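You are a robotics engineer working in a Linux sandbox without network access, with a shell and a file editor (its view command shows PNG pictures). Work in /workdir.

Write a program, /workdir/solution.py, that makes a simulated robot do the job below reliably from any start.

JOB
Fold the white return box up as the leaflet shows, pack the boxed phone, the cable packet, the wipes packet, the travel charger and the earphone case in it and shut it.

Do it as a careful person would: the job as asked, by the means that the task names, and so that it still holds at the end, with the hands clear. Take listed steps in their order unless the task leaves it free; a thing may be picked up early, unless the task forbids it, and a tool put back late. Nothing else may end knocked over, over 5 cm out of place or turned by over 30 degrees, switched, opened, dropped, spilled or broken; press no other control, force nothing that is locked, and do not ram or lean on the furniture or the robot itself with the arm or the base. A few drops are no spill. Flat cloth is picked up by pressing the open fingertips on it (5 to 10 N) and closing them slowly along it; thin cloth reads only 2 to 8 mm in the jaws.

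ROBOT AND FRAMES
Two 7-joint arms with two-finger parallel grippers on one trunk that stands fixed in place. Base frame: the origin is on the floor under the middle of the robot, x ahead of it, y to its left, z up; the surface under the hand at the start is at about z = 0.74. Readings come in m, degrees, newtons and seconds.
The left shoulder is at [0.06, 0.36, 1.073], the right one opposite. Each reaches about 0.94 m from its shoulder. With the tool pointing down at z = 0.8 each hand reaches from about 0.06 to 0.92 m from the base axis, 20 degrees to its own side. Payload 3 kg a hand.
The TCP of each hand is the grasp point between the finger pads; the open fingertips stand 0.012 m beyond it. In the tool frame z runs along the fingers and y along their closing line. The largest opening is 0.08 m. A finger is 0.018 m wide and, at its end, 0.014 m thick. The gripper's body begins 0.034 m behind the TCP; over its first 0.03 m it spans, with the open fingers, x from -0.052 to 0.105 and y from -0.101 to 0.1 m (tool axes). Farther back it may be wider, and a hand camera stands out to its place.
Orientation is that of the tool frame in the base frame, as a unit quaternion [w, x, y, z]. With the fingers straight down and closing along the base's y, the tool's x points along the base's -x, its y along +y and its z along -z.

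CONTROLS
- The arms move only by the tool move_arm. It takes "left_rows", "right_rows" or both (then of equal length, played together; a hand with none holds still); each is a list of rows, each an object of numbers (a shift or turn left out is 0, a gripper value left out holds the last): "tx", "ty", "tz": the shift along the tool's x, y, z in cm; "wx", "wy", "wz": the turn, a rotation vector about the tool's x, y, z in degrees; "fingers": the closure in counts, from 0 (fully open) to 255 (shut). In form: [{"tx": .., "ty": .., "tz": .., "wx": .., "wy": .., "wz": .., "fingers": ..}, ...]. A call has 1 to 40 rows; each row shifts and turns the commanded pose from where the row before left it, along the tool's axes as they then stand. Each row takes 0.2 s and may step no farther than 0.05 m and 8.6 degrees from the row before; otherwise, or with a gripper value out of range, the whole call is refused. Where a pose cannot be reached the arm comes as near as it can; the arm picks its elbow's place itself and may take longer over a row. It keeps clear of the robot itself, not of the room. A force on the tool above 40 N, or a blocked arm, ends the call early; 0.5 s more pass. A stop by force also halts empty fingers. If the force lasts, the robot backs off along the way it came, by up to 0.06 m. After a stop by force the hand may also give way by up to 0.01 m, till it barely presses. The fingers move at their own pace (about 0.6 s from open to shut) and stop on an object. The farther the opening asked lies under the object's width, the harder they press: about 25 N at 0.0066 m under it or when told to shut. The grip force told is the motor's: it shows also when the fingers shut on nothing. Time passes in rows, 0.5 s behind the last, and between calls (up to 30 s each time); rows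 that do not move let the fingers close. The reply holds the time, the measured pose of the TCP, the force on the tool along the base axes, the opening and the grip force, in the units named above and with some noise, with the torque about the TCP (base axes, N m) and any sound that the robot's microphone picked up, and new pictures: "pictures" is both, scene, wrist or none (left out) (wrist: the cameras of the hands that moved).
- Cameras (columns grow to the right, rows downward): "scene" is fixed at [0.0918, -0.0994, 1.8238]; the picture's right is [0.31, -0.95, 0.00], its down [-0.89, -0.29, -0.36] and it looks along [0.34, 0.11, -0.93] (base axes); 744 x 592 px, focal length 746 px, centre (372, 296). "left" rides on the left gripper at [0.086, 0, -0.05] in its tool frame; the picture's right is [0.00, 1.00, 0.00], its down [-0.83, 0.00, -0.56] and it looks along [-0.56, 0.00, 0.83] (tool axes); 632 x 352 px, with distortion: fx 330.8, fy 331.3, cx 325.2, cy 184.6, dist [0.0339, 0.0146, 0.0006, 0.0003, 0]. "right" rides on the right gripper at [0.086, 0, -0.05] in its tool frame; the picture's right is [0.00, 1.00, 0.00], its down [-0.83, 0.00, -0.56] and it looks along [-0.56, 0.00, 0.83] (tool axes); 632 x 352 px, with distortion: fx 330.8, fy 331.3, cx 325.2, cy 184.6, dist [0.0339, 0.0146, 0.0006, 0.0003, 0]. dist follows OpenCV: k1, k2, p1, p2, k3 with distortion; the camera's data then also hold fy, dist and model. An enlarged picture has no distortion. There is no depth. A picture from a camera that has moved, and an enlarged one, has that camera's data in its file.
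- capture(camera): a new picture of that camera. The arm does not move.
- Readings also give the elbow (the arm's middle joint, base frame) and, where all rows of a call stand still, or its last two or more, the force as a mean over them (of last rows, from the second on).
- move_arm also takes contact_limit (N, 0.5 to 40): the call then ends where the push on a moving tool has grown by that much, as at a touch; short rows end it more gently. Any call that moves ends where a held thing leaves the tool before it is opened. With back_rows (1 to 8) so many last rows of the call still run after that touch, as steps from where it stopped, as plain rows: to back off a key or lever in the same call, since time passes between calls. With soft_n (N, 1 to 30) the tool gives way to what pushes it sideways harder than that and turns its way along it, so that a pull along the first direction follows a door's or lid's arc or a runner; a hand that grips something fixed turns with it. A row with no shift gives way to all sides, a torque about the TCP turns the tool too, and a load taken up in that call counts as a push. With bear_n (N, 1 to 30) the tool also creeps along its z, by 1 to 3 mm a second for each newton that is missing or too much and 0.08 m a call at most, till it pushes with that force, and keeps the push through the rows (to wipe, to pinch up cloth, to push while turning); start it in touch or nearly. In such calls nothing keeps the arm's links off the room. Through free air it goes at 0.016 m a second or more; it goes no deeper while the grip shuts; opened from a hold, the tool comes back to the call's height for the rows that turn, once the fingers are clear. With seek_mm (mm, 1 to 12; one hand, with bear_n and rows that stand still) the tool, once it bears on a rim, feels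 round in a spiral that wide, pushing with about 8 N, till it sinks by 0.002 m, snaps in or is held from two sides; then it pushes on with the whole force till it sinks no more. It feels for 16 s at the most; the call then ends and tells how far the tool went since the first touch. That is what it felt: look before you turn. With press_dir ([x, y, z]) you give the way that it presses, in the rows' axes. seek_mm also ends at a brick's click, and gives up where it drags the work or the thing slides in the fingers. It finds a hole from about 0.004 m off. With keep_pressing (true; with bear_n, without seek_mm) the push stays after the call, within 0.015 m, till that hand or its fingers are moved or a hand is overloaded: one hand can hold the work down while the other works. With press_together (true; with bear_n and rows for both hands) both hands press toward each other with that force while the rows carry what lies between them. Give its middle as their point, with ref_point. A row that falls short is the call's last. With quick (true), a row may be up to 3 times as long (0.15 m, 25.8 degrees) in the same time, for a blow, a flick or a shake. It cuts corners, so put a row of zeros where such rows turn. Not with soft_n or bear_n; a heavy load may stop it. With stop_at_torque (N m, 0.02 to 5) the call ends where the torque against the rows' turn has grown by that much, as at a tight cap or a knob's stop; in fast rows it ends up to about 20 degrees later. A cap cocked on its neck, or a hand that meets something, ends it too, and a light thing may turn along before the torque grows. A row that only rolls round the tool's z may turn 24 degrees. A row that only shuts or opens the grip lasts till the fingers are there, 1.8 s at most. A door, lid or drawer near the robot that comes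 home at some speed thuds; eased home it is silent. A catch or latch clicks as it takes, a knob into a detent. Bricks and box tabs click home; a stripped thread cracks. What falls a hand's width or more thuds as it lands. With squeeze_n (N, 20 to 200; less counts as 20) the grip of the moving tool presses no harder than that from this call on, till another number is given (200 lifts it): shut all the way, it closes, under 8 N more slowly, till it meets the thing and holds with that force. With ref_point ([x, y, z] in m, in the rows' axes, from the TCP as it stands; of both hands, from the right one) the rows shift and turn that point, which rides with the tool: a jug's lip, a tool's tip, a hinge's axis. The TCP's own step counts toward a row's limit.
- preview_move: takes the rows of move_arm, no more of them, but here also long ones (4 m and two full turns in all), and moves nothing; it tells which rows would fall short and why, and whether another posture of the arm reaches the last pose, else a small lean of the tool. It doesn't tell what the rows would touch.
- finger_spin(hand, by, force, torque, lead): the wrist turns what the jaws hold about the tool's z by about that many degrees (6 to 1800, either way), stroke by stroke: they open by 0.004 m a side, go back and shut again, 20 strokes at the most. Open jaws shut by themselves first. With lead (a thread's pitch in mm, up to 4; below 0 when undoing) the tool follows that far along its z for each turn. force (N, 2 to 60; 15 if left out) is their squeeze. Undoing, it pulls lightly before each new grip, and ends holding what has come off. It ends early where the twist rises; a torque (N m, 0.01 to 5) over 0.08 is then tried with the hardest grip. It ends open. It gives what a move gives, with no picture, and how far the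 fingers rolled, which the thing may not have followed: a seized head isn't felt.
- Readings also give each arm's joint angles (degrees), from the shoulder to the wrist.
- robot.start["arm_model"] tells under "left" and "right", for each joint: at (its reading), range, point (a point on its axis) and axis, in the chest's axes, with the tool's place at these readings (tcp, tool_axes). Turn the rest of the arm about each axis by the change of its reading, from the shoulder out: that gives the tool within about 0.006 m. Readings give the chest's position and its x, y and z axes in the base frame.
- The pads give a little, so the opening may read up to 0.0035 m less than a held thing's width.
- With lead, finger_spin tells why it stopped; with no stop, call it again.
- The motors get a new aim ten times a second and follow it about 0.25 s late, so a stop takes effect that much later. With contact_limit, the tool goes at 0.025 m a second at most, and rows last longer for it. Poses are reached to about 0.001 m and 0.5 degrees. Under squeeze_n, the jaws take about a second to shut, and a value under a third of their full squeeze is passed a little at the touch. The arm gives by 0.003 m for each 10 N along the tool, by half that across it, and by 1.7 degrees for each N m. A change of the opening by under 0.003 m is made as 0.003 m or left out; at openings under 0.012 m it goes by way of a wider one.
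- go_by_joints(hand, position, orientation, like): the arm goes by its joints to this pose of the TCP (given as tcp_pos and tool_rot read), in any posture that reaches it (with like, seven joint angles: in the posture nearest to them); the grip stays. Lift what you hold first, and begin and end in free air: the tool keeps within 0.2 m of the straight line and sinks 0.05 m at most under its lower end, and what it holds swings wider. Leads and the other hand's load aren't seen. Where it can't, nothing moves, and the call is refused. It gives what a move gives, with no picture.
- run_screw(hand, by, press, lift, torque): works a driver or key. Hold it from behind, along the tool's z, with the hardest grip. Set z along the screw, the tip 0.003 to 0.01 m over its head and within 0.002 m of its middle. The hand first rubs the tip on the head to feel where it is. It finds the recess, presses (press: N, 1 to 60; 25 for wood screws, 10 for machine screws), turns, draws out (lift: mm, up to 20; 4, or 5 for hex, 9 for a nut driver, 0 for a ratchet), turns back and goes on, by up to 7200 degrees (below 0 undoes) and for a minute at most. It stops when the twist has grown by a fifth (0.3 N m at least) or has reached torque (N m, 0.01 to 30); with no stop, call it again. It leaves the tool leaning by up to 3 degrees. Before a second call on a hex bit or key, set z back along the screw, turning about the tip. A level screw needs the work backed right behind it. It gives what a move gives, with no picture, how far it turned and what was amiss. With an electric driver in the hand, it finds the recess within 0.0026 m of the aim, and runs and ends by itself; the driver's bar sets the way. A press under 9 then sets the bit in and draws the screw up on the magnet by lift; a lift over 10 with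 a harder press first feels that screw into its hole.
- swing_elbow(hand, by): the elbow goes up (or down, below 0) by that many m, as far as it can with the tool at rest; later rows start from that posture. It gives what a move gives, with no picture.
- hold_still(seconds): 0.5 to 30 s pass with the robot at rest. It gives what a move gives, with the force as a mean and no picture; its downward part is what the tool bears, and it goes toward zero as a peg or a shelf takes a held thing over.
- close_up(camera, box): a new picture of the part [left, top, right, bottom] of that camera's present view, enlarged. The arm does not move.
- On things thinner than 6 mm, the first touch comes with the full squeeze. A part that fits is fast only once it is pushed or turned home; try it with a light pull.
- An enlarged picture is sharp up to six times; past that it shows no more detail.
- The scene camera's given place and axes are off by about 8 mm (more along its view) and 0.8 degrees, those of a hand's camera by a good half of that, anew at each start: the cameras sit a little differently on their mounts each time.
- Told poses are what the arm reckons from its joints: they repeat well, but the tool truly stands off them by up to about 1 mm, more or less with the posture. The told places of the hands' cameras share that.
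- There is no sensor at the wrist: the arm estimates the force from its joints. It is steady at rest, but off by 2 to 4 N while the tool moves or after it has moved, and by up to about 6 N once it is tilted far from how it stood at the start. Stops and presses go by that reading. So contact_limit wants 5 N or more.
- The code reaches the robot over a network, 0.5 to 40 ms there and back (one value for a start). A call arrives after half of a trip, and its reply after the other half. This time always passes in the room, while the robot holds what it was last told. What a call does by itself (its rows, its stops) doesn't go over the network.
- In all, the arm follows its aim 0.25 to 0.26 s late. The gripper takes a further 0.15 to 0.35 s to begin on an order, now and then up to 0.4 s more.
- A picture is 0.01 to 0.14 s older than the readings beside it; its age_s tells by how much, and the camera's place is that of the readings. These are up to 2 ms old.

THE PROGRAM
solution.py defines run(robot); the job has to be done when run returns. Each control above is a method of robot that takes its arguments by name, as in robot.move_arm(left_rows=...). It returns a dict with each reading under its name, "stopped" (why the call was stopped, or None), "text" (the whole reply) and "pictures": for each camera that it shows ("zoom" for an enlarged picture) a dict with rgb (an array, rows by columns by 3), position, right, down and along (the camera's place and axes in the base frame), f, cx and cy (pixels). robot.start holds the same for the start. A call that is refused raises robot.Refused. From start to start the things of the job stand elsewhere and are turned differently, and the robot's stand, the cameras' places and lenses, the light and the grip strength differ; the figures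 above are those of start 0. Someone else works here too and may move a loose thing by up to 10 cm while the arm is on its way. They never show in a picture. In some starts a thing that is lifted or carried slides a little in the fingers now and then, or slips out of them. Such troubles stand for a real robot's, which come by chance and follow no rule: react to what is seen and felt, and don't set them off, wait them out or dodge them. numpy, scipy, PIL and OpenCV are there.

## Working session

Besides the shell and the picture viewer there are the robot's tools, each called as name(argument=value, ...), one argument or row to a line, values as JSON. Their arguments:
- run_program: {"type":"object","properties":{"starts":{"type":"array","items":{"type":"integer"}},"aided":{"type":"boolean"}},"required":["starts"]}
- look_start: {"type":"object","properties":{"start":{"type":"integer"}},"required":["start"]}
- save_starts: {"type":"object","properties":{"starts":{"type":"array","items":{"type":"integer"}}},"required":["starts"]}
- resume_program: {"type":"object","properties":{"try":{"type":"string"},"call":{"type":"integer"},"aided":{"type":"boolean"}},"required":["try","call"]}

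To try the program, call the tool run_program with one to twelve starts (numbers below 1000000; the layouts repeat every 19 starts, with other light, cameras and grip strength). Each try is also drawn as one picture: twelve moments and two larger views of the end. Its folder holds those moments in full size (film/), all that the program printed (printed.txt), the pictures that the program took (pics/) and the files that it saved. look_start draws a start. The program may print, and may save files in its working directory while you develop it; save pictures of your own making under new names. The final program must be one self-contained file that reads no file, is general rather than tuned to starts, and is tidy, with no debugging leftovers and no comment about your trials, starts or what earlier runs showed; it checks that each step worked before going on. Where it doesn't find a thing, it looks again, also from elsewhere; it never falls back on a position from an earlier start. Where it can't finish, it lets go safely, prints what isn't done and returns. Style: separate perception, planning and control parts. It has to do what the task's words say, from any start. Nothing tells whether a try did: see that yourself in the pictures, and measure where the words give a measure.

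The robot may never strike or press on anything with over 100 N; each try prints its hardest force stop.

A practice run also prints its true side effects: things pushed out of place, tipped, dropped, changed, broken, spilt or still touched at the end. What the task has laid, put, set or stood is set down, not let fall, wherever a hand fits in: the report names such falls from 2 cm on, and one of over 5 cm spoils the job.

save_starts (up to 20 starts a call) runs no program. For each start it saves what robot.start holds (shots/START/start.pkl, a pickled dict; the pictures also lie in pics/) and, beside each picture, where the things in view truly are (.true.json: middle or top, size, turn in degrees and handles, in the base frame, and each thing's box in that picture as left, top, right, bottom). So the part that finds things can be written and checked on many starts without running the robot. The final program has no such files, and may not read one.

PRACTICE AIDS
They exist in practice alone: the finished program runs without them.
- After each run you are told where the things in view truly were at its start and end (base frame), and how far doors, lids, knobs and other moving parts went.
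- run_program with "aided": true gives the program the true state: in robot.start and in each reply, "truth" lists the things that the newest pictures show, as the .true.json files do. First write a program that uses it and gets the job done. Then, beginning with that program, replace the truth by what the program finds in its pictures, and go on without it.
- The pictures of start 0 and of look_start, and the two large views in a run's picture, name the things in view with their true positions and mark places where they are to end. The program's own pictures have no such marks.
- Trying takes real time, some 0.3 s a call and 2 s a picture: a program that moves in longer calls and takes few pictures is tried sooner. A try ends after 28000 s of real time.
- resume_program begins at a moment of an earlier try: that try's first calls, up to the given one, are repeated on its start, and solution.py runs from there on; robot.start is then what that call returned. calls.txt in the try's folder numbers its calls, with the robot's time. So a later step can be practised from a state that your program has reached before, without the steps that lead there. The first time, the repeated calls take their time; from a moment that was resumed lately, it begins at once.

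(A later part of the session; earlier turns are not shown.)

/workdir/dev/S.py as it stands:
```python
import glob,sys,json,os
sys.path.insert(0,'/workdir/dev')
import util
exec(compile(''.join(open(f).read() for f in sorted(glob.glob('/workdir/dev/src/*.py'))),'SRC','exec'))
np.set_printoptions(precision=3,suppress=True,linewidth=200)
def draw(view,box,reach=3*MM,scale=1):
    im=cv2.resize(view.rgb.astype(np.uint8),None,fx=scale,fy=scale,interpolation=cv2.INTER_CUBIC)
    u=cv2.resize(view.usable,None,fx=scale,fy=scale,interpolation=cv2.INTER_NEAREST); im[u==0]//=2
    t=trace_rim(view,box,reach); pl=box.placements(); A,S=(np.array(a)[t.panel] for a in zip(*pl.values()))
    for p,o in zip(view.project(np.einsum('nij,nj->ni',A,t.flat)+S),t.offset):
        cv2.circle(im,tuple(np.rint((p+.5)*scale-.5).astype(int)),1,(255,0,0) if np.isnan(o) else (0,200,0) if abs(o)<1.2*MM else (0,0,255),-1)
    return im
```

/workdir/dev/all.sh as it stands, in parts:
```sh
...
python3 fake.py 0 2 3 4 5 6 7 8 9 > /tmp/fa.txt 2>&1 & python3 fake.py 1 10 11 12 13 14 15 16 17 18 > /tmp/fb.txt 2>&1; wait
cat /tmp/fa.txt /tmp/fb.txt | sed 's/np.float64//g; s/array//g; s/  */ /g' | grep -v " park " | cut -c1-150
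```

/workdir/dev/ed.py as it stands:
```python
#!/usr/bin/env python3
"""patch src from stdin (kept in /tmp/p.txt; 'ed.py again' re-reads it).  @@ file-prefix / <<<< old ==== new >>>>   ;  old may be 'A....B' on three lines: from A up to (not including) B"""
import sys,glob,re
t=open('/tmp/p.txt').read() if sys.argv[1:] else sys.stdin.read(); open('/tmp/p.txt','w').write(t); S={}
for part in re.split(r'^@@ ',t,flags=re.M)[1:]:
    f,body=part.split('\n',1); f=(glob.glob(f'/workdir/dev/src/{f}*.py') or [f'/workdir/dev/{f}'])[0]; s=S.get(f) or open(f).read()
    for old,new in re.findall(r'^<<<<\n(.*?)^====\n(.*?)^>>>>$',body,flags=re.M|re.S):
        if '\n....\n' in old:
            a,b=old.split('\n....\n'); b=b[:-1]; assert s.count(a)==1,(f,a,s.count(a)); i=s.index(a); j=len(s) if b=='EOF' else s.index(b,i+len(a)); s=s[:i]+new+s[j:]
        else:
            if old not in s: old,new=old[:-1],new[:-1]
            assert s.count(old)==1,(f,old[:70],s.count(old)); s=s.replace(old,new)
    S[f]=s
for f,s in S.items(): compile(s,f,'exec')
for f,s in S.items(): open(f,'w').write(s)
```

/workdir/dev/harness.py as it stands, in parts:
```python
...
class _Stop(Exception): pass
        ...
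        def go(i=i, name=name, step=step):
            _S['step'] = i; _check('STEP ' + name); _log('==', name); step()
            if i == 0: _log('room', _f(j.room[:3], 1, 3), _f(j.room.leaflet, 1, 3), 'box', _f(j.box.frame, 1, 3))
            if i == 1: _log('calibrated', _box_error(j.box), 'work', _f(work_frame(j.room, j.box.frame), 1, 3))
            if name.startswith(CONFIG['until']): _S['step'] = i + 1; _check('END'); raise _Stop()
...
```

```bash
cd /workdir/dev; cat src/7_fold.py
```

```text
# ======================================================================================
# Control: folding and shutting the box
# ======================================================================================

CREASE_TIME = 6  # seconds that a fold is kept over-bent, so that it springs back less
PINCH_WIDTHS = 9.9, 10.3, 9.6, 9.9, 10.8  # mm between the jaws at which the tabs may meet their slots
SHUT = {'back': 90, 'lid': 90, 'flap': 90}
LOCKED = {'front': 90, 'top': 87, 'inner': 93, ('side', 1): 89, ('side', -1): 89}


class Folder(Worker):
    """The steps of the leaflet."""

    def fold_until(self, name, angle, spot, action, expected):
        """Work on a panel, with the box held down at a spot, until it rests at this angle or beyond."""
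        def attempt():
            hand = self.hold(spot)
            if not done():
                self.expected = expected
                action(hand)
                self.watch(hand)
                self.look(hand)

        def done():
            return self.box.fold(name) >= angle

        self.insist('folding the %s' % (name if isinstance(name, str) else name[0]), attempt, done, 5)

    def lift(self, name, edge, spot, angle=9):
        """Raise a flat panel off the table by pressing a finger's pad against its edge."""
        def pad_end(hand):
            pose = self.here(hand)
            point = pose.position + pose.axes @ vec(0, np.sign(pose.axes[:, 1] @ edge.out) * OPEN / 2, TIP)
            return (point - edge.hinge) @ edge.out - edge.width, point[2]

        def action(hand):
            way_in = [edge.pad(edge.width + 7 * MM, z * MM) for z in (50, 20, 8, 3, 0, -1.5)]
            self.approach(hand, way_in + edge.lift(0, 0, 0, 52))
            self.go(hand, way_in[:2])
            self.go(hand, way_in[2:])
            table, before, depth = pad_end(hand)[1], self.felt(hand) @ edge.out, 2.5 * MM
            self.go(hand, [edge.pad(edge.width + d * MM, table - z * MM) for d, z in ((3, 1), (1, 1.5), (-1, 2))]
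                    + [edge.pad(edge.width - depth, table - 2.5 * MM)])
            for _ in range(4):
                slack, force = pad_end(hand)[0], self.felt(hand) @ edge.out - before
                squeeze = slack + depth
                more = (18 - force) / np.clip(force / max(squeeze, 0.5 * MM), 1800, 7000)
                if force > 11:
                    break
                depth += min(more, 3 * MM)
                self.go(hand, [edge.pad(edge.width - depth, table - 2.5 * MM)])
            arc = edge.lift(np.clip(slack, -5 * MM, 4 * MM), np.clip(squeeze + more, 2 * MM, 11 * MM), table, 52)
            self.go(hand, arc + [edge.pad(edge.width + 7 * MM, edge.width / 2 + 0.03, 0)])

        self.fold_until(name, angle, spot, action, {name: 20})

    def bend(self, name, edge, spot, top, angle):
        """Push a raised panel over to `top` from outside, so that it springs back to `angle` or beyond."""
        def action(hand):
            start = np.clip(self.box.fold(name), 8, 70) + 2
            first = edge.bend(start).shifted(edge.out * 7 * MM)
            arc = [edge.bend(a) for a in np.linspace(start, top, 12)]
            self.approach(hand, [first] + arc)
            self.go(hand, [first])
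            self.go(hand, arc)
            self.arms.wait(CREASE_TIME)
            self.go(hand, [edge.bend(a) for a in np.linspace(top, 55, 5)] + [edge.bend(55).shifted(UP * 0.04)])
            self.box = self.box.folded({ear: -15 for ear in family(name) - {name}})

        self.fold_until(name, angle, spot, action, {name: angle + 4})

    def fold_sides(self):
        sides = int(self.near[0]), -int(self.near[0])
        for k in sides:
            self.lift(('side', k), side_edge(k, -0.065), ON_FLOOR)
        for k in sides[::-1]:
            self.bend(('side', k), side_edge(k, 0.02), ON_LID, 160, 84)

    def fold_ears(self, end, spot):
        def action(hand):
            cramped = self.box.frame.to_base(k * 0.1 * X)[0] < 0.45
            way_in, pinch, way_out = ear_paths(k, end, np.clip(self.box.fold(name) - 15, -15, 50), cramped)
            self.approach(hand, way_in)
            self.go(hand, way_in[:2])
            self.go(hand, way_in[2:], step=0.01)
            self.go(hand, [pinch])
            self.arms.wait(CREASE_TIME)
            self.go(hand, way_in[-1:])
            self.go(hand, way_out)

        for k in int(self.near[0]), -int(self.near[0]):
            name = 'ear', k, end
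            self.fold_until(name, 80, spot, action, {name: 90})

    def raise_front_wall(self):
        def action(hand):
            way_in, carry, way_back = front_paths(self.near)
            self.approach(hand, way_in + carry)
            self.go(hand, [way_in[0].shifted(UP * 0.02)])
            self.go(hand, way_in)
            self.go(hand, [STILL.opened(0)], squeeze_n=30)
            self.go(hand, carry)
            self.arms.wait(3)
            self.go(hand, way_back + [STILL.opened(0.05)])
            self.box = self.box.folded({'top': 5})

        self.lift('inner', inner_edge(self.near), ON_REAR_FLOOR)
        self.fold_until('front', 30, ON_REAR_FLOOR, action, {'front': 45, 'inner': 28})

    def lock_front_wall(self):
        """Roll the inner wall over the ears, pinch the two walls until the tabs are over their slots, and press."""
        def seat(hand, clicks):
            aim = vec(0, -0.079, 0.016)
            for _ in range(9):
                self.go(hand, [Pose(aim)], step=2 * MM)
                self.arms.wait(1)
                if self.arms.clicks >= clicks:
                    return True
                force = self.felt(hand)
                aim = aim + vec(force[0] / 6000, 0, -np.clip((35 - np.linalg.norm(force)) / 3000, 0, 3 * MM))
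            return False

        def action(hand):
            path, clicks, give = roll_path(self.near), self.arms.clicks + 2, 1.7 * MM
            self.approach(hand, path)
            self.go(hand, path[:2])
            self.go(hand, path[2:], squeeze_n=35)
            self.arms.wait(3)
            for width in np.array(PINCH_WIDTHS) * MM:
                for _ in range(3):
                    self.go(hand, [Pose(vec(0, -0.078, 0.029), None, 0.015)] + [STILL] * 3)
                    self.go(hand, [Pose(vec(0, -0.079, 0.022), None, width - give)] + [STILL] * 6)
                    error = self.arms.pose(hand).opening - width
                    if abs(error) < 0.4 * MM:
                        break
                    give += 0.8 * error
                if seat(hand, clicks):
                    self.box, self.expected = self.box.folded(LOCKED), {}
                    break
            self.go(hand, [STILL.opened(0.04), STILL, STILL])

        self.fold_until('front', LOCKED['front'], ON_LID, action, {'front': 55, 'inner': 90})

    def raise_lid(self):
        """Stand the back wall and the lid up, with the flap's raised edge as the handle."""
        def action(hand):
            path = stand_path(self.box, 92)
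            self.approach(hand, path)
            self.go(hand, path)
            self.arms.wait(1)
            self.go(hand, path[:-6:-1] + [path[-5].shifted(Y * 0.12)])

        self.lift('flap', flap_edge(self.near), ON_LID_HINGE, 15)
        self.fold_until('back', 12, ON_WALL_LEANING, action, {'back': 21, 'lid': 10})

    def fold_lid_rims(self):
        for k in int(self.near[0]), -int(self.near[0]):
            self.lift(('wing', k), wing_edge(k, 0.226), ON_LID_ROOT)
            self.bend(('wing', k), wing_edge(k, 0.253), ON_LID_ROOT, 152, 81)
        self.bend('flap', flap_edge(Y), ON_LID_ROOT, 108, 54)

    def crease_lid(self):
        """Stand the lid up and bend it forward, so that it stays half raised."""
        hand = self.hold(ON_WALL_LEANING)
        path = stand_path(self.box, 90) + crease_path((90, lid) for lid in np.linspace(5, 43, 7))
        self.approach(hand, path)
        self.expected = {'back': 33, 'lid': 19}
        self.go(hand, path)
        self.arms.wait(3)
        self.go(hand, crease_path([(90, 35), (90, 25), (75, 22), (60, 22), (45, 20), (30, 20)]))
        self.go(hand, [self.here(hand).shifted(vec(0, 0.04, 0.04))])
        self.watch(hand)
        self.look(hand)

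    def tuck_lid(self):
        """Lower the lid with one hand while the other bends the flap in behind the front wall."""
        front, hand, near = self.front_hand, self.hold(ON_WALL_LEANING), self.near
        back, lid = min(30, self.box.fold('back')), self.box.fold('lid')
        swing = [on_lid(near, b, max(lid, 15 + b / 6), 0.135, 35) for b in np.linspace(back, 90, 8)]
        swing += [on_lid(near, 90, *values) for values in ((36, 0.12, 36), (41, 0.1, 40), (45, 0.085, 45))]
        first = swing[0].shifted(Y * 0.03)
        self.approach(hand, [first] + swing + [caliper(near, lid) for lid in (50, 93, 50)] + swing[-1:])
        self.go(hand, [first.shifted(UP * 0.04), first])
        self.expected = {'back': 36, 'lid': 45}
        self.go(hand, swing)
        self.go(hand, swing)
        self.held = None
        self.go(front, [self.here(front).shifted(by * MM) for by in (UP * 3, vec(0, -30, 8))]
                + [Pose(vec(0, -0.14, 0.11), None, 0.06)])
        self.go(hand, [caliper(near, 50).shifted(Y * 4 * MM), caliper(near, 56)], step=0.01)
        self.go(front, [on_flap(56, 55).shifted(vec(0, -0.02, 0.012)), on_flap(56, 55)])
        folds = [(56, flap) for flap in (60, 70, 80, 90, 98, 105, 105)]
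        folds += [(58, 107), (60, 108), (63, 108), (66, 108), (66, 108), (69, 108), (72, 107), (75, 106), (75, 106)]
        away = [on_flap(75, 106).shifted(by * MM) for by in (vec(0, -4, 0), vec(0, -38, 10))]
        self.arms.move({front: self.in_base([on_flap(*pair) for pair in folds] + away),
                        hand: self.in_base([caliper(near, lid) for lid in [*(pair[0] for pair in folds), 77, 79]])})
        self.go(hand, [caliper(near, lid) for lid in (85, 90, 93)], step=3 * MM)
        self.arms.wait(CREASE_TIME)
        self.go(hand, [caliper(near, 93).shifted(vec(0, 3, 5) * MM)])
        self.go(hand, [self.here(hand).at_height(0.15)])
        self.check_shut()

    def check_shut(self):
        """See from the front that the lid has stayed down."""
        self.arms.wait(3)
        self.watch(self.front_hand)
        views = [self.eyes.view(self.front_hand)]
        box = locate_box(views, self.box.folded(SHUT), {'back': (78, 98), 'lid': (78, 100)})
        if not (box and box.fold('back') + box.fold('lid') > 173 and board_share(views, box, 'lid') > 0.7):
            raise Failed('the lid has sprung open')
        self.box, self.expected = box, {}

    def shut(self):
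        self.insist('creasing the lid', self.crease_lid)
        self.insist('shutting the lid', self.tuck_lid)
```

```bash
cd /workdir/dev; cat src/8_job.py
```

```text
# ======================================================================================
# Control: moving the things and the blank, and the job as a whole
# ======================================================================================

Transfer = namedtuple('Transfer', 'grip target floor')
HOVER = 0.085


class Job(Folder):

    # ---- finding everything ----

    def survey(self):
        self.arms.move({hand: [self.arms.aims[hand].at_height(1.2).opened(OPEN)] for hand in HANDS})
        views = []
        for number in (1, 0, 2, 3):
            self.arms.move({hand: [outlook(hand, number)] for hand in HANDS})
            views += [self.eyes.view(hand) for hand in HANDS]
            if number != 1:
                self.eyes.learn_colours(views)
                self.box = self.eyes.find_blank(views[-4:])
                if self.box:
                    self.room = find_room(views)
                    self.planner, self.eyes.table_edge = Planner(self.room), self.room.near
                    return
        raise Failed('the flat box is not in sight')

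    def calibrate(self):
        """Look at the flat blank from several sides, to learn how the cameras sit on the hands."""
        views = []
        for hand, y, own in ((self.front_hand, -0.1, -Y), (self.lid_hand, 0.2, Y)):
            for shift, z, camera in ((0.1 * self.near, 0.16, self.near), (0.05 * own, 0.12, own), (0 * own, 0.2, own),
                                     (0.08 * self.near, 0.2, -self.near)):
                pose = Pose(vec(0, y, z) + shift, tool(camera), OPEN).to_base(self.box.frame)
                if self.planner.room_for(hand, [pose], self.arms.posture(OTHER[hand])) >= 0:
                    self.travel(hand, [pose])
                    views.append(self.eyes.view(hand))
            self.retire(hand)
            views.append(self.eyes.view(hand))
        box = self.eyes.calibrate(views, self.box)
        if not box:
            self.survey()
            raise Failed('the pictures of the flat box do not agree')
        self.box = box

    def search(self, names):
        """Look for these things all over the table and in the box."""
        found = {name: [] for name in names}
        for number in range(len(OUTLOOKS)):
            for hand in HANDS:
                self.retire(hand, number)
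            for view in [self.eyes.view(hand) for hand in HANDS]:
                for name in names:
                    found[name] += [s for s in [sight_thing(view, name, self.room.bears)] if s and s.whole > 0.55]
            if all(any(s.whole > 0.9 for s in sightings) for sightings in found.values()):
                break
        for name, sightings in found.items():
            if not sightings:
                raise Failed('the %s is not in sight' % name)
            self.things[name] = min(sightings, key=lambda s: s.misfit + 0.01 * (1 - s.whole)).frame

    # ---- moving a thing ----

    def has_room(self, hand, poses, least=0.0):
        return self.planner.room_for(hand, poses) >= least

    def carry_way(self, name, transfer, least):
        """The poses that carry a thing to above its target with the `least` margin for the arm, or None."""
        grip, source, obstacles = transfer.grip, self.things[name], self.obstacles(name)
        start, end = grip.at(source, self.floor_under(source)), grip.at(transfer.target, transfer.floor)
        if self.has_room(grip.hand, [start], least) and self.has_room(grip.hand, [end], least):
            for path in carry_ways(self.room, self.box, grip, THINGS[name], start, end, obstacles):
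                if self.has_room(grip.hand, [start.shifted(UP * HOVER), start, *path, end], least):
                    return path
        return None

    def free_grips(self, name, spans, offset=0.0, leans=(0,)):
        """The grips that leave the fingers room round the thing, those of the nearer hand first."""
        frame, obstacles = self.things[name], self.obstacles(name)
        for hand in sorted(HANDS, key=lambda hand: -SIDE[hand] * frame.y)[:1 if abs(frame.y) > 0.3 else 2]:
            for grip in grips(name, frame, hand, spans, offset, leans):
                if min(grip.at(frame, self.floor_under(frame) + z).gap(obstacles) for z in (0, 0.03, 0.06)) > MM:
                    yield grip

    def into_box(self, name):
        """Transfers that put a thing in its slot."""
        slot = SLOTS[name]
        x, y, yaw = slot_frame(name, self.box.frame)
        return [Transfer(grip, Frame(x, y, yaw + 180 * (k < 0)), BOARD)
                for k in (1, -1) for grip in self.free_grips(name, [slot.span], k * slot.offset)]

    def onto_table(self, name, zones):
        """Transfers that put a thing on a free place outside these zones."""
        def handy(place):
            hand = 'left' if place.y > 0 else 'right'
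            return any(self.has_room(hand, [grip.at(place)]) for grip in grips(name, place, hand, [SLOTS[name].span]))

        frame = self.things[name]
        zones = zones + [THINGS[other].footprint(place) for other, place in self.things.items() if other != name]
        places = list(itertools.islice(filter(handy, parking_places(self.room, name, frame, zones)), 8))
        choices = [grip for grip in self.free_grips(name, (1, 0), leans=(0, 15, 30))
                   if self.has_room(grip.hand, [grip.at(frame, self.floor_under(frame))], TIGHT / 2)]
        return [Transfer(grip, place, 0.0) for grip in choices for place in places]

    def move_thing(self, name, transfers):
        """Go for a thing and, unless it has been moved, make the first workable transfer; tell whether there is one."""
        options = ((transfer, self.carry_way(name, transfer, least)) for least in (0, TIGHT / 2) for transfer in transfers)
        transfer, path = next((option for option in options if option[1]), (None, None))
        if not transfer:
            return False
        grip, source = transfer.grip, self.things[name]
        start = grip.at(source, self.floor_under(source))
        self.retire(OTHER[grip.hand])
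        self.travel(grip.hand, [start.shifted(UP * HOVER), start, *path, grip.at(transfer.target, transfer.floor)])
        self.arms.move({grip.hand: [start.shifted(UP * HOVER)]})
        self.sight(grip.hand, name)
        if (np.linalg.norm(self.things[name].origin - source.origin) < 0.015
                and abs(wrap(self.things[name].yaw - source.yaw)) < 10):
            self.take(name, grip)
            self.put(name, transfer, path)
        return True

    def sight(self, hand, name):
        """Find a thing anew from where the hand is, or else from afar."""
        frame, view = self.things[name], self.eyes.view(hand)
        seen, there = self.sight_nearby(view, name), lies_at(view, name, frame, self.floor_under(frame))
        if seen and not (there and (seen.misfit > 1.3 * MM or np.linalg.norm(seen.frame.origin - frame.origin) > 0.02)):
            self.things[name] = seen.frame._replace(yaw=frame.yaw + wrap(seen.frame.yaw - frame.yaw, 180))
        elif not there:
            self.search([name])

    def take(self, name, grip):
        hand, frame = grip.hand, self.things[name]
        pose = grip.at(frame, self.floor_under(frame))
        self.arms.move({hand: [pose.shifted(UP * 0.045), pose.shifted(UP * 0.022)]})
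        self.arms.move({hand: [pose]}, contact_limit=8)
        self.arms.move({hand: [STILL.opened(0)]}, squeeze_n=35)
        self.arms.wait(0.5)
        if not self.holds(grip):
            raise Failed('the fingers did not close on the %s' % name)

    def holds(self, grip):
        return -6 * MM < self.arms.pose(grip.hand).opening - grip.width < 3 * MM

    def put(self, name, transfer, path):
        """Carry the held thing along a path and set it down; if that fails, set it back where it was."""
        grip, hand = transfer.grip, transfer.grip.hand
        start, target = self.arms.aims[hand], transfer.target
        try:
            self.arms.move({hand: [start.at_height(path[0].position[2]), *path[1:]]})
            if transfer.floor:
                found = locate_box([self.eyes.view(eye) for eye in HANDS], self.box)
                if not found:
                    raise Failed('the box is not in sight')
                self.box = found
                x, y, yaw = slot_frame(name, self.box.frame)
                target = Frame(x, y, target.yaw + wrap(yaw - target.yaw, 180))
            self.set_down(name, grip, target)
        except Failed:
            if self.holds(grip):
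                self.arms.move({hand: carry_path([self.arms.aims[hand], start], grip, THINGS[name], self.obstacles(name))})
                self.set_down(name, grip, self.things[name])
            raise
        self.arms.move({hand: [self.arms.aims[hand].shifted(UP * HOVER), STILL.opened(OPEN)]})
        self.sight(hand, name)

    def set_down(self, name, grip, place):
        hand, end = grip.hand, grip.at(place, self.floor_under(place)).opened(None)
        self.arms.move({hand: [end.at_height(self.arms.aims[hand].position[2])]})
        self.arms.attempt({hand: [end.shifted(-UP * MM)]}, contact_limit=8)
        if not self.holds(grip) or self.arms.pose(hand).position[2] > end.position[2] + 0.03:
            raise Failed('the %s did not come down' % name)
        self.arms.move({hand: [STILL.opened(grip.width + 6 * MM), STILL]})
        self.things[name] = place

    def park(self, name, zones):
        """Put a thing aside, outside these zones; or first its neighbour, if that leaves the fingers no room."""
        def gap(other):
            return polygon_gap(THINGS[name].footprint(self.things[name]), THINGS[other].footprint(self.things[other]))

        neighbours = [other for other in self.things if other != name and other not in self.packed and gap(other) < 0.04]
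        if not any(self.move_thing(one, self.onto_table(one, zones)) for one in [name, *sorted(neighbours, key=gap)]):
            raise Failed('there is no way to move the %s' % name)

    def pack(self, name):
        def action():
            if not self.move_thing(name, self.into_box(name)):
                self.park(name, [self.box.frame.to_base(BLANK)])

        def done():
            x, y, _ = self.box.frame.from_base(THINGS[name].footprint(self.things[name])).T
            return np.abs(x).max() < 0.0935 and y.min() > -0.0685 and y.max() < 0.078

        self.release()
        self.insist('packing the %s' % name, action, done, 8)
        self.packed.append(name)

    # ---- moving the blank ----

    def make_room(self):
        """Put aside the things that lie where the blank has to go or the fingers have to work."""
        def in_the_way():
            frames = frames_between(self.box.frame, work_frame(self.room, self.box.frame), 6)
            zones = [frame.to_base(BLANK) for frame in frames]
            for name, frame in self.things.items():
                corners = THINGS[name].footprint(frame)
                if polygon_gap(corners, zones[-1]) < 0.035 or min(polygon_gap(corners, z) for z in zones) < 0.012:
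                    return name, zones
            return None

        self.insist('making room', lambda: self.park(*in_the_way()), lambda: not in_the_way(), 12)

    def cage_choice(self, frames):
        """The corners and the ways for the cameras that leave the arms most room all along these frames."""
        hands, best = (self.front_hand, self.lid_hand), (TIGHT, None)
        pushing = 1 if frames[0].from_base(frames[-1].to_base(0.281 * Y))[0] > 0 else -1
        for k, *cameras in itertools.product((pushing, -pushing), (-Y, self.near), (Y, self.near)):
            margin = min(self.planner.room_for(hand, cage_way(pose, frames))
                         for hand, pose in zip(hands, cage(k, cameras, 6 * MM)))
            best = max(best, (margin, (k, cameras)), key=lambda choice: choice[0])
            if margin >= -3 * MM:
                break
        if not best[1]:
            raise Failed('the hands have no room to move the box')
        return best[1]

    def shift_blank(self):
        """Slide the flat blank to the work place between two fingers that stand in opposite corners."""
        self.make_room()
        hands, target = (self.front_hand, self.lid_hand), work_frame(self.room, self.box.frame)
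        frames = frames_between(self.box.frame, target, 4)
        k, cameras = self.cage_choice(frames)
        for hand in hands:
            self.retire(hand)
        for hand, pose in zip(hands, cage(k, cameras, 6 * MM)):
            self.travel(hand, cage_way(pose, frames))
        self.box = locate_box([self.eyes.view(hand) for hand in hands], self.box) or self.box
        if np.linalg.norm(self.box.frame.origin - frames[0].origin) > 0.015:
            raise Failed('the box has been moved')

        def slide(gap, height, frames, step):
            self.arms.move({hand: [pose.shifted(UP * height).to_base(frame) for frame in frames]
                            for hand, pose in zip(hands, cage(k, cameras, gap))}, step)

        for gap, height, step in ((6, 50, 15), (6, 5, 15), (6, 0, 1.5), (0, 0, 2)):
            slide(gap * MM, height * MM, [self.box.frame], step * MM)
        reach = np.abs(target.to_base(BLANK) - self.box.frame.to_base(BLANK)).max()
        slide(0, 0, frames_between(self.box.frame, target, 3 + int(reach / 0.008)), 0.01)
        self.box = self.box.moved(target)
        slide(4 * MM, 0, [target], 0.01)
        slide(4 * MM, 0.05, [target], 0.04)
        self.inspect()

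    def place_blank(self):
        def done():
            target = work_frame(self.room, self.box.frame)
            return np.abs(target.to_base(BLANK) - self.box.frame.to_base(BLANK)).max() < 0.015

        self.insist('moving the flat box', self.shift_blank, done)
        self.make_room()

    # ---- the job ----

    def steps(self):
        return [('find the box', self.survey),
                ('set up the cameras', lambda: self.insist('setting up the cameras', self.calibrate)),
                ('find the things', lambda: self.search(THINGS)),
                ('lay the flat box between the hands', self.place_blank),
                ('fold the sides up', self.fold_sides),
                ('fold the front ears in', lambda: self.fold_ears(-1, ON_LID)),
                ('raise the front wall', self.raise_front_wall),
                ('roll the front wall over and lock it', self.lock_front_wall),
                ('fold the back ears in', lambda: self.fold_ears(1, ON_WALL)),
                ('raise the back wall and the lid', self.raise_lid),
                ("fold the lid's wings and flap", self.fold_lid_rims),
                *(('pack the ' + name, lambda name=name: self.pack(name)) for name in THINGS),
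                ('shut the box', self.shut)]

    def withdraw(self):
        if self.planner:
            self.let_go()
            for hand in HANDS:
                self.retire(hand)


def run(robot):
    job = Job(robot)
    steps = job.steps()
    try:
        while steps:
            steps[0][1]()
            steps.pop(0)
        print('The box is folded, packed and shut.')
    except Failed as failure:
        print('Stopped: %s. Not done: %s.' % (failure, '; '.join(name for name, _ in steps)))
    try:
        job.withdraw()
    except Failed as failure:
        print('The hands could not be taken away: %s.' % failure)
```

```bash
cd /workdir/dev; python3 ed.py <<'END'
@@ 7
<<<<
        self.go(hand, swing)
        self.go(hand, swing)
====
        self.go(hand, swing)
>>>>
END
cat fake.py; cat harness.py; cat build.py
```

```text
#!/usr/bin/env python3
"""kinematic dry run of src/*: fake.py START..."""
import sys,pickle,traceback,time
from S import *
import S as G
def caller(name):
    f=sys._getframe()
    while f:
        if f.f_code.co_name==name: return f.f_locals
        f=f.f_back
def where():
    return '>'.join(f'{f.name}' for f in traceback.extract_stack() if f.filename=='SRC' and f.name not in('go','run','move','attempt','call','<lambda>','insist','fold_until'))
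def room_of(st):
    f=f'/workdir/shots/room_{st%19}.pkl'
    if os.path.exists(f): r=pickle.load(open(f,'rb')); return Room(*r[:3],Frame(*r[3]))
    V=[View(util.load(f'/workdir/shots/{st}/pics/000_{c}.png'),c,None if c=='scene' else .08) for c in('scene','left','right')]
    for v in V: v.balance(table_colour([v]))
    if st==1: return Room(.33,-.68,.454,Frame(.8,-.05,0))
    r=real_find_room(V[:1]); g=ground_grid(r.near+.03,r.near+.55,-.95,0,.004); px=V[0].project(g)
    b=cv2.morphologyEx((V[0].at(V[0].brown*V[0].usable,px)).astype(np.uint8),cv2.MORPH_OPEN,np.ones((5,5),np.uint8))
    n,l,stt,_=cv2.connectedComponentsWithStats(b); b=(b>0)&(stt[l,4]>300); ys=g[0,:,1]
    return r._replace(right=min(-.57,np.percentile(ys[b[b.any(1)].argmax(1)],6)))
real_find_room=find_room; RP=Planner.posture_for; RT=Planner.trip
class Fake:
    class Refused(Exception): pass
    def __init__(s,st):
        S0=pickle.load(open(f'/workdir/shots/{st}/start.pkl','rb')); s.T=util.truth(st); s.room=room_of(st); s.st=st
        s.P={h:Posture(h,S0[h+'_joint angles']) for h in HANDS}
        s.cmd={h:Pose(vec(*S0[h+'_tcp_pos']),np.diag([-1.,1,-1]),.08) for h in HANDS}; s.t=0; s.n=0; s.pics=0; s.start=s.reply(); s.said=set(); s.job=None
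    def reply(s):
        r={'t':s.t,'stopped':None,'text':'','pictures':{h:None for h in HANDS}}
        for h in HANDS:
            p=s.cmd[h]; pos=p.position.copy(); pos[2]+=max(0,TABLE_Z-p.tip_corners()[:,2].min())
            r.update({h+'_tcp_pos':pos,h+'_tool_rot':np.roll(Rotation.from_matrix(p.axes).as_quat(),1),h+'_ft_force':[0,0,0],h+'_gripper_width':p.opening,h+'_joint angles':s.P[h].joints})
        return r
    def check(s,bad,hands):
        def note(k,v,lim):
            if v<lim: bad[k]=min(bad.get(k,9),round(float(v),3))
        B={h:s.P[h].balls() for h in HANDS}
        g=np.linalg.norm(B['left'][:,None]-B['right'],axis=2)-BALL_RADII[:,None]-BALL_RADII; both=np.outer(BALL_LINKS==6,BALL_LINKS==6)
        note('hands',g[both].min(),.008); note('arms',g[~both].min(),.02)
        for h in hands:
            note(h+' play',s.P[h].play(),4); note(h+' wall',(B[h][:,1]-BALL_RADII).min()-s.room.right,.002); note(h+' leaflet',(s.room.leaflet_gap(B[h])-BALL_RADII).min(),0)
            note(h+' table',(B[h][:,2]-BALL_RADII).min()-TABLE_Z,.004)
            j=s.job
            if j and j.things:
                me=(caller('move_thing') or {}).get('name')
                for n,f in j.things.items():
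                    if n!=me: note(h+' '+n,s.cmd[h].gap(THINGS[n].points(f)+UP*j.floor_under(f)),.002)
                w=s.w
                if 'travel' in w or 'move_thing' in w: 
                    g=s.cmd[h].gap(s.pts)
                    if g<-.001 and 'rise' not in w: p=min(s.pts,key=lambda p:s.cmd[h].gap(p[None])); bad[h+' box']=(round(g*1000,1),(j.box.frame.from_base(p)*1000).round(),((p-s.cmd[h].position)@s.cmd[h].axes*1000).round())
    def move_arm(s,left_rows=None,right_rows=None,**k):
        s.w=where(); s.pts=s.job.box.points() if s.job.box else None; s.n+=1; bad={}; rows={h:v for h,v in(('left',left_rows),('right',right_rows)) if v}
        assert len(set(map(len,rows.values())))==1 and all(len(v)<=40 for v in rows.values())
        for i in range(max(map(len,rows.values()))):
            dt=.2
            for h,v in rows.items():
                r=v[i]; p=s.cmd[h]; g=lambda *k:np.array([r.get(x,0) for x in k]); t,w=g('tx','ty','tz')/100,g('wx','wy','wz')
                assert np.linalg.norm(t)<=.05 and np.linalg.norm(w)<=8.6,(t,w,where())
                o=.08*(1-r['fingers']/255) if 'fingers' in r else p.opening
                if caller('take') and o==0: o=caller('take')['grip'].width
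                s.cmd[h]=Pose(p.position+p.axes@t,p.axes@from_rotvec(w),o)
                if 'contact_limit' in k: dt=max(dt,np.linalg.norm(t)/.025)
                P=s.P[h].toward(s.cmd[h])
                if P is None: bad[h+' no ik']=s.cmd[h].position.round(3)
                else: s.P[h]=P
            s.check(bad,rows); s.t+=dt
        s.t+=.5; s.say(bad); return s.reply()
    def say(s,bad):
        if bad: print('  ',s.n,where(),bad)
        if os.environ.get('Q') and s.n in range(*eval(os.environ['Q'])): print('     ',s.n,where()[-30:],*[(s.P[h].joints.round(),np.linalg.svd(s.P[h].jacobian())[1][-1].round(3)) for h in HANDS])
    def go_by_joints(s,hand,position,orientation,like):
        s.w=where(); s.pts=s.job.box.points() if s.job.box else None; s.n+=1; bad={}; q0=s.P[hand].joints; dev=0
        for f in np.linspace(0,1,8):
            s.P[hand]=P=Posture(hand,q0+(np.array(like)-q0)*f); s.cmd[hand]=P.pose(s.cmd[hand].opening); s.check(bad,[hand])
        dev_end=np.linalg.norm(s.cmd[hand].position-position); s.cmd[hand]=Pose(np.array(position),Rotation.from_quat(np.roll(orientation,-1)).as_matrix(),s.cmd[hand].opening)
        assert dev_end<.002,dev_end
        s.t+=2; s.say(bad); return s.reply()
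    def capture(s,**k): s.n+=1; s.pics+=1; return s.reply()
    def hold_still(s,seconds): s.n+=1; s.t+=seconds; return dict(s.reply(),text='click click' if seconds==1 else '')
def why(pl,P,h,poses,other,twist=0):
    best=(9,)
    rows=interpolate(h,poses[0],poses,.02)
    for i,row in enumerate(rows):
        P=P.toward(row)
        if not P: return 'no ik',i,len(rows)
        b=P.balls(); g=np.linalg.norm(b[:,None]-other.balls(),axis=2)-BALL_RADII[:,None]-BALL_RADII-np.where(np.outer(BALL_LINKS==6,BALL_LINKS==6),.01,.024)
        k=np.unravel_index(g.argmin(),g.shape); lim=np.minimum(P.joints-JOINT_RANGES[:,0],JOINT_RANGES[:,1]-P.joints)
        for v,n in((g.min(),'arm%d/%d'%(k[0]//6,k[1]//6)),((b[:,1]-BALL_RADII).min()-pl.room.right-.008,'wall'),((pl.room.leaflet_gap(b)-BALL_RADII).min(),'leaflet'),((P.play()-8)*.002,'q%d'%(lim.argmin()+1)),((P.ease()-.06)*.1,'ease')):
            best=min(best,(v,n,i,len(rows),int(P.twist)))
    return best[1:]
def dry(st):
    f=Fake(st); T=f.T; B=T['white return box']
    Eyes.view=lambda s,h:s.arms.picture(h); Eyes.learn_colours=lambda s,v:None
    Eyes.find_blank=lambda s,v:Box(Frame(*B['centre'][:2],B['yaw']),{}); Eyes.calibrate=lambda s,v,b:(print('   cal views',len(v)) if len(v)<9 else 0,b)[1]
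    G.find_room=lambda v:f.room
    G.locate_box=lambda v,b,r=():b; G.board_share=lambda *a:1; G.lies_at=lambda *a:True
    G.sight_thing=lambda v,n,a,h=0:Sighting(f.job.things.get(n) or Frame(*T[n]['centre'][:2],T[n]['yaw']),0,1)
    def felt(s,h):
        p=caller('press')
        if p: return vec(0,0,27 if 'before' in p else 0)
        p=caller('action')
        return p['edge'].out*(18 if 'before' in p else 0) if p and 'edge' in p else vec(0,0,0)
    Worker.felt=felt
    for n in THINGS:
        if n not in T: T[n]=[t for a in(st+19,st+38) if os.path.exists(f'/workdir/shots/{a}') for k,t in util.truth(a).items() if k==n][0] if 0 else {'centre':[.42,.3,0],'yaw':0}
    job=f.job=Job(f); t0=time.time(); print('START',st,np.round(f.room[:3],3),np.round(f.room.leaflet,2),'box',np.round(B['centre'][:2],2),B['yaw'],'work',np.round(work_frame(f.room,Frame(*B['centre'][:2],B['yaw'])),3))
    def posture_for(s,h,*a,**k):
        r=RP(s,h,*a,**k)
        if r[1]<-.004 and sys._getframe(1).f_code.co_name=='travel': print('   tight %.0f'%(r[1]*1000),h,where()[-60:],why(s,r[0],h,*a) if r[0] else '')
        return r
    def trip(s,*a):
        r=RT(s,*a)
        if r[1]<-.002: print('   tight trip %.0f'%(r[1]*1000),a[0].hand,len(r[0]),where()[-60:])
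        return r
    Planner.posture_for=posture_for; Planner.trip=trip
    real=Job.put
    def put(s,name,tr,p):
        if not tr.floor: print('   park',name,tr.grip.hand,np.round(s.things[name],2),'->',np.round(tr.target,2),'lean %.0f'%np.degrees(np.arccos(-tr.grip.pose.axes[2,2])))
        real(s,name,tr,p)
    job.put=put.__get__(job)
    G.print=lambda *a:(_ for _ in()).throw(RuntimeError(*a,where()))
    try:
        for name,step in job.steps():
            t=time.time(); step()
            if time.time()-t>12: print('   slow',name,'%.0f'%(time.time()-t))
            if name.startswith(os.environ.get('UNTIL','~')): break
        job.withdraw()
    except (Failed,RuntimeError) as e: sys.stdout.write(' '.join(map(str,('   FAILED',name,e,[f.name for f in traceback.extract_tb(e.__context__.__traceback__)][1:] if e.__context__ else '')))+'\n')
    print('   end t=%.0f calls=%d pics=%d cpu=%.0f'%(f.t,f.n,f.pics,time.time()-t0),flush=True)
if __name__=='__main__':
    for a in sys.argv[1:]: dry(int(a))


# ================= development harness (not part of the final program) =================
import pickle, traceback, time, base64, zlib
_L = open('log.txt', 'w'); _C = open('moves.txt', 'w'); _S = {'n': 0, 'truth': {}, 'job': None, 't': 0, 'step': 0}
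_LOOKS, _CHECKS = [], []
_HOLDS = {k: v for k, v in globals().items() if isinstance(v, Hold)}
def _log(*a): _L.write('%d t%.0f ' % (_S['n'], _S['t']) + ' '.join(map(str, a)) + '\n'); _L.flush()
def _where(): return '>'.join(f.name for f in traceback.extract_stack() if f.name in _NAMES and f.name not in ('go', 'run', 'move', 'attempt', 'call', 'insist', 'fold_until'))
_NAMES = {n for c in (Arms, Worker, Folder, Job, Eyes) for n in vars(c)} - {'__init__'}
_PN = {('side', 1): 'right side', ('side', -1): 'left side', 'front': 'front wall', 'top': 'wall top', 'inner': 'inner wall', 'back': 'back wall', 'lid': 'lid', 'flap': 'lid flap', ('wing', 1): 'right lid wing', ('wing', -1): 'left lid wing'}
for _k, _a in ((1, 'right'), (-1, 'left')):
    for _e, _b in ((1, 'back'), (-1, 'front')): _PN['ear', _k, _e] = _a + ' ' + _b + ' ear'
def _short(n): return n if isinstance(n, str) else n[0] + ''.join('+' if k > 0 else '-' for k in n[1:])
def _true_fold(n):
    t = _S['truth'].get('white return box ' + _PN[n]); return t.get('now') if t else None
def _f(v, k=1, d=0): return '[' + ' '.join('%.*f' % (d, x * k) for x in v) + ']'
class _Proxy:
    def __init__(s, robot): s.robot, s.start, s.Refused = robot, robot.start, robot.Refused; s.take(robot.start)
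    def take(s, r):
        _S['t'] = r.get('t', _S['t'])
        for t in r.get('truth') or []: _S['truth'][t['name']] = dict(t, n=_S['n'])
    def __getattr__(s, name):
        def f(**k):
            _S['n'] += 1
            try: r = getattr(s.robot, name)(**k)
            except s.Refused as e: _log('REFUSED', name, _where(), e); raise
            s.take(r); j = _S['job']; out = []
            if name != 'capture':
                for h in HANDS:
                    if k.get(h + '_rows') or k.get('hand') == h or name == 'hold_still':
                        p, F = np.array(r[h + '_tcp_pos']), np.array(r[h + '_ft_force'])
                        if j.box: p, F = j.box.frame.from_base(p), F @ j.box.frame.axes
                        out.append('%s %s F%s w%.1f q%s' % (h[0], _f(p, 1000, 1), _f(F), r[h + '_gripper_width'] * 1000, _f(r[h + '_joint angles'])))
            heard = [l for l in r['text'].split('\n') if 'heard' in l or 'reach' in l or 'meet' in l]
            _C.write('%d t%.1f %s %s %s %s %s\n' % (_S['n'], _S['t'], name, _where(), ' | '.join(out), r['stopped'] or '', ' '.join(heard)[:200])); _C.flush()
            if r['stopped'] and 'contact_limit' not in k or heard: _log('!', _where(), r['stopped'] or '', ' '.join(heard)[:200])
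            return r
        return f
def _state(j):
    return dict(n=_S['n'], step=_S['step'], mounts=j.eyes.mounts.copy(), table=j.eyes.table.copy(), room=j.room and (*j.room[:3], tuple(j.room.leaflet)),
                box=j.box and (tuple(j.box.frame), dict(j.box.folds)), held=[k for k, v in _HOLDS.items() if v is j.held], things={k: tuple(v) for k, v in j.things.items()},
                packed=list(j.packed), aims={h: tuple(v) for h, v in j.arms.aims.items()}, expected=dict(j.expected), clicks=j.arms.clicks, truth=dict(_S['truth']))
def _restore(j, s):
    _S.update(n=s['n'], step=s['step'], truth={**s['truth'], **_S['truth']}); j.eyes.mounts.update(s['mounts']); j.eyes.table = s['table']
    if s['room']: j.room = Room(*s['room'][:3], Frame(*s['room'][3])); j.planner = Planner(j.room); j.eyes.table_edge = j.room.near
    if s['box']: j.box = Box(Frame(*s['box'][0]), s['box'][1])
    j.held = _HOLDS[s['held'][0]] if s['held'] else None; j.things = {k: Frame(*v) for k, v in s['things'].items()}; j.packed = s['packed']
    j.arms.aims = {h: Pose(*v) for h, v in s['aims'].items()}; j.expected = s.get('expected', {}); j.arms.clicks = s['clicks']
def _check(label):
    _CHECKS.append(dict(_state(_S['job']), label=label)); pickle.dump(_CHECKS, open('checks.pkl', 'wb'))
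def _wrap(owner, name):
    def deco(fn):
        real = owner[name] if isinstance(owner, dict) else getattr(owner, name)
        new = lambda *a, **k: fn(real, *a, **k)
        owner.__setitem__(name, new) if isinstance(owner, dict) else setattr(owner, name, new)
    return deco
@_wrap(Eyes, 'view')
def _(real, s, hand):
    v = real(s, hand); v.n = _S['n']; return v
def _views(vs): return [(v.n, v.camera, _S['job'].eyes.mounts[v.camera].copy(), _S['job'].eyes.table.get(v.camera), zlib.compress(v.usable.tobytes())) for v in vs]
def _dump(rec): _LOOKS.append(dict(rec, n=_S['n'], truth=dict(_S['truth']))); pickle.dump(_LOOKS, open('looks.pkl', 'wb'))
def _box_error(b):
    t = _S['truth'].get('white return box')
    a, c = b.placements()['floor']
    return '' if not t else 'err%s %.1f' % (_f(((c + a @ vec(0, 0, .0015) - t['centre']) @ b.frame.axes)[:2], 1000, 1), wrap(b.frame.yaw - t['yaw']))
@_wrap(globals(), 'locate_box')
def _(real, views, box, ranges=(), *a, **k):
    t0 = time.process_time(); b = real(views, box, ranges, *a, **k)
    _dump(dict(kind='box', views=_views(views), box=(tuple(box.frame), box.folds), ranges=ranges, args=(a, k), found=b and (tuple(b.frame), b.folds)))
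    if not b: _log('look', _where(), 'NOT FOUND'); return b
    parts = []
    for n, v in b.folds.items():
        t = _true_fold(n) if n in _PN else None
        if n in ranges or (t is not None and abs(t - v) > 4 and _S['truth']['white return box ' + _PN[n]]['n'] > _S['n'] - 2 and not (n == 'back' and b.fold('tip'))): parts.append('%s%s %.0f/%s' % ('*' * (n in ranges), _short(n), v, '?' if t is None else '%.0f' % t))
    moved = np.linalg.norm(b.frame.origin - box.frame.origin) * 1000
    if parts or moved > 2 or 'hold' not in _where(): _log('look', _where().split('>')[-2:][0] if 'hold' not in _where() else 'hold', 'moved %.0f' % moved, _box_error(b), ' '.join(parts), 'cpu %.0f' % (time.process_time() - t0))
    return b
@_wrap(globals(), 'sight_thing')
def _(real, view, name, allowed, height=0.0):
    s = real(view, name, allowed, height); t = _S['truth'].get(name); w = _where()
    if 'notice' not in w: _dump(dict(kind='thing', views=_views([view]), name=name, height=height, found=s and (tuple(s.frame), *s[1:])))
    if t:
        e = s and ((s.frame.origin - t['centre'])[:2], wrap(s.frame.yaw - t['yaw'], 180))
        if '>sight' in w or (s and s.whole > .9 and np.abs(e[0]).max() > .006):
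            _log('sight', w.split('>')[-2], name, s and 'err%s %.1f whole %.2f' % (_f(e[0], 1000, 1), e[1], s.whole), 'true in box', _f(_S['job'].box.frame.from_base(np.array(t['centre'])), 1000, 1), '%.1f' % wrap(t['yaw'] - _S['job'].box.frame.yaw, 180))
    return s
@_wrap(Worker, 'insist')
def _(real, s, what, action, *a, **k):
    def act():
        _check(what); action()
    return real(s, what, act, *a, **k)
@_wrap(Job, 'put')
def _(real, s, name, tr, *a, **k):
    _log('put', name, tr.grip.hand, _f(s.things[name], 1, 2), '->', _f(tr.target, 1, 2), 'lean %.0f' % np.degrees(np.arccos(-tr.grip.pose.axes[2, 2]))); return real(s, name, tr, *a, **k)
class _Stop(Exception): pass
_print = print
def print(*a):
    _print(*a); _log('PRINT', *a)
    if a[0].startswith('Trouble'):
        _S['troubles'] = _S.get('troubles', 0) + 1
        if _S['troubles'] > CONFIG['troubles']: raise _Stop()
@_wrap(Job, 'steps')
def _(real, j):
    _S['job'] = j; out = []
    if CONFIG['state']: _restore(j, pickle.loads(zlib.decompress(base64.b64decode(CONFIG['state']))))
    for i, (name, step) in enumerate(real(j)):
        def go(i=i, name=name, step=step):
            _S['step'] = i; _check('STEP ' + name); _log('==', name); step()
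            if i == 0: _log('room', _f(j.room[:3], 1, 3), _f(j.room.leaflet, 1, 3), 'box', _f(j.box.frame, 1, 3))
            if i == 1: _log('calibrated', _box_error(j.box), 'work', _f(work_frame(j.room, j.box.frame), 1, 3))
            if name.startswith(CONFIG['until']): _S['step'] = i + 1; _check('END'); raise _Stop()
        if i >= _S['step']: out.append((name, go))
    return out
_run = run
def run(robot):
    try: _run(_Proxy(robot))
    except _Stop: pass
    except Exception: _log(traceback.format_exc())
    _log('end cpu %.0f' % time.process_time(), ' '.join('%s %.0f' % (_short(n), _true_fold(n)) for n in _PN if _true_fold(n) is not None))
#!/usr/bin/env python3
"""build.py final | [until=NAME] [troubles=N] [resume=RUNDIR:CALL]   (build.py list RUNDIR shows checkpoints)"""
import sys,glob,pickle,zlib,base64
src=''.join(open(f).read() for f in sorted(glob.glob('/workdir/dev/src/*.py')))
a=sys.argv[1:]
def checks(r): return pickle.load(open(glob.glob(f'/workdir/runs/{r}*/checks.pkl')[0] if '_start' not in r else f'/workdir/runs/{r}/checks.pkl','rb'))
if a and a[0]=='list':
    print('; '.join('%d %s'%(c['n'],c['label']) for c in checks(a[1]))); sys.exit()
if a!=['final']:
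    o=dict(x.split('=',1) for x in a); state=None
    if 'resume' in o:
        r,n=o['resume'].split(':'); c=[c for c in checks(r) if c['n']==int(n)][-1]; print('resume',r,n,c['label'])
        state=base64.b64encode(zlib.compress(pickle.dumps(c))).decode()
    src+=open('/workdir/dev/harness.py').read()+'CONFIG = %r\n'%dict(until=o.get('until','~'),troubles=int(o.get('troubles',2)),state=state)
    if 'extra' in o: src+=open(o['extra']).read()
open('/workdir/solution.py','w').write(src); compile(src,'solution.py','exec'); print('built',len(src.splitlines()),'lines')
```

```bash
cd /workdir/dev; export OMP_NUM_THREADS=1 OPENBLAS_NUM_THREADS=1; (python3 fake.py 2 > /tmp/fa.txt 2>&1 & python3 fake.py 6 > /tmp/fb.txt 2>&1; wait); cat /tmp/fa.txt /tmp/fb.txt | sed 's/np.float64//g; s/array//g; s/  */ /g' | cut -c1-170; python3 build.py troubles=4
```

```text
START 2 [ 0.382 -0.582 0.526] [0.84 0.03 7. ] box [ 0.57 -0.01] 4.0 work [ 0.568 -0.035 0. ]
 park wipes packet right [ 0.61 -0.27 -14. ] -> [ 0.61 -0.3 -14. ] lean 0
 tight -24 left pack>release>watch>visit>travel 
 FAILED pack the wipes packet the left arm has no room there 
 end t=535 calls=375 pics=72 cpu=9
START 6 [ 0.382 -0.582 0.526] [ 0.82 -0.05 -8. ] box [ 0.57 -0.01] -168.0 work [ 0.568 0.035 -180. ]
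 park boxed phone left [ 0.65 0.32 -126. ] -> [ 0.65 0.36 -126. ] lean 0
 tight -24 right pack>release>watch>visit>travel 
 FAILED pack the wipes packet the right arm has no room there 
 end t=525 calls=368 pics=72 cpu=9
built 2258 lines
```

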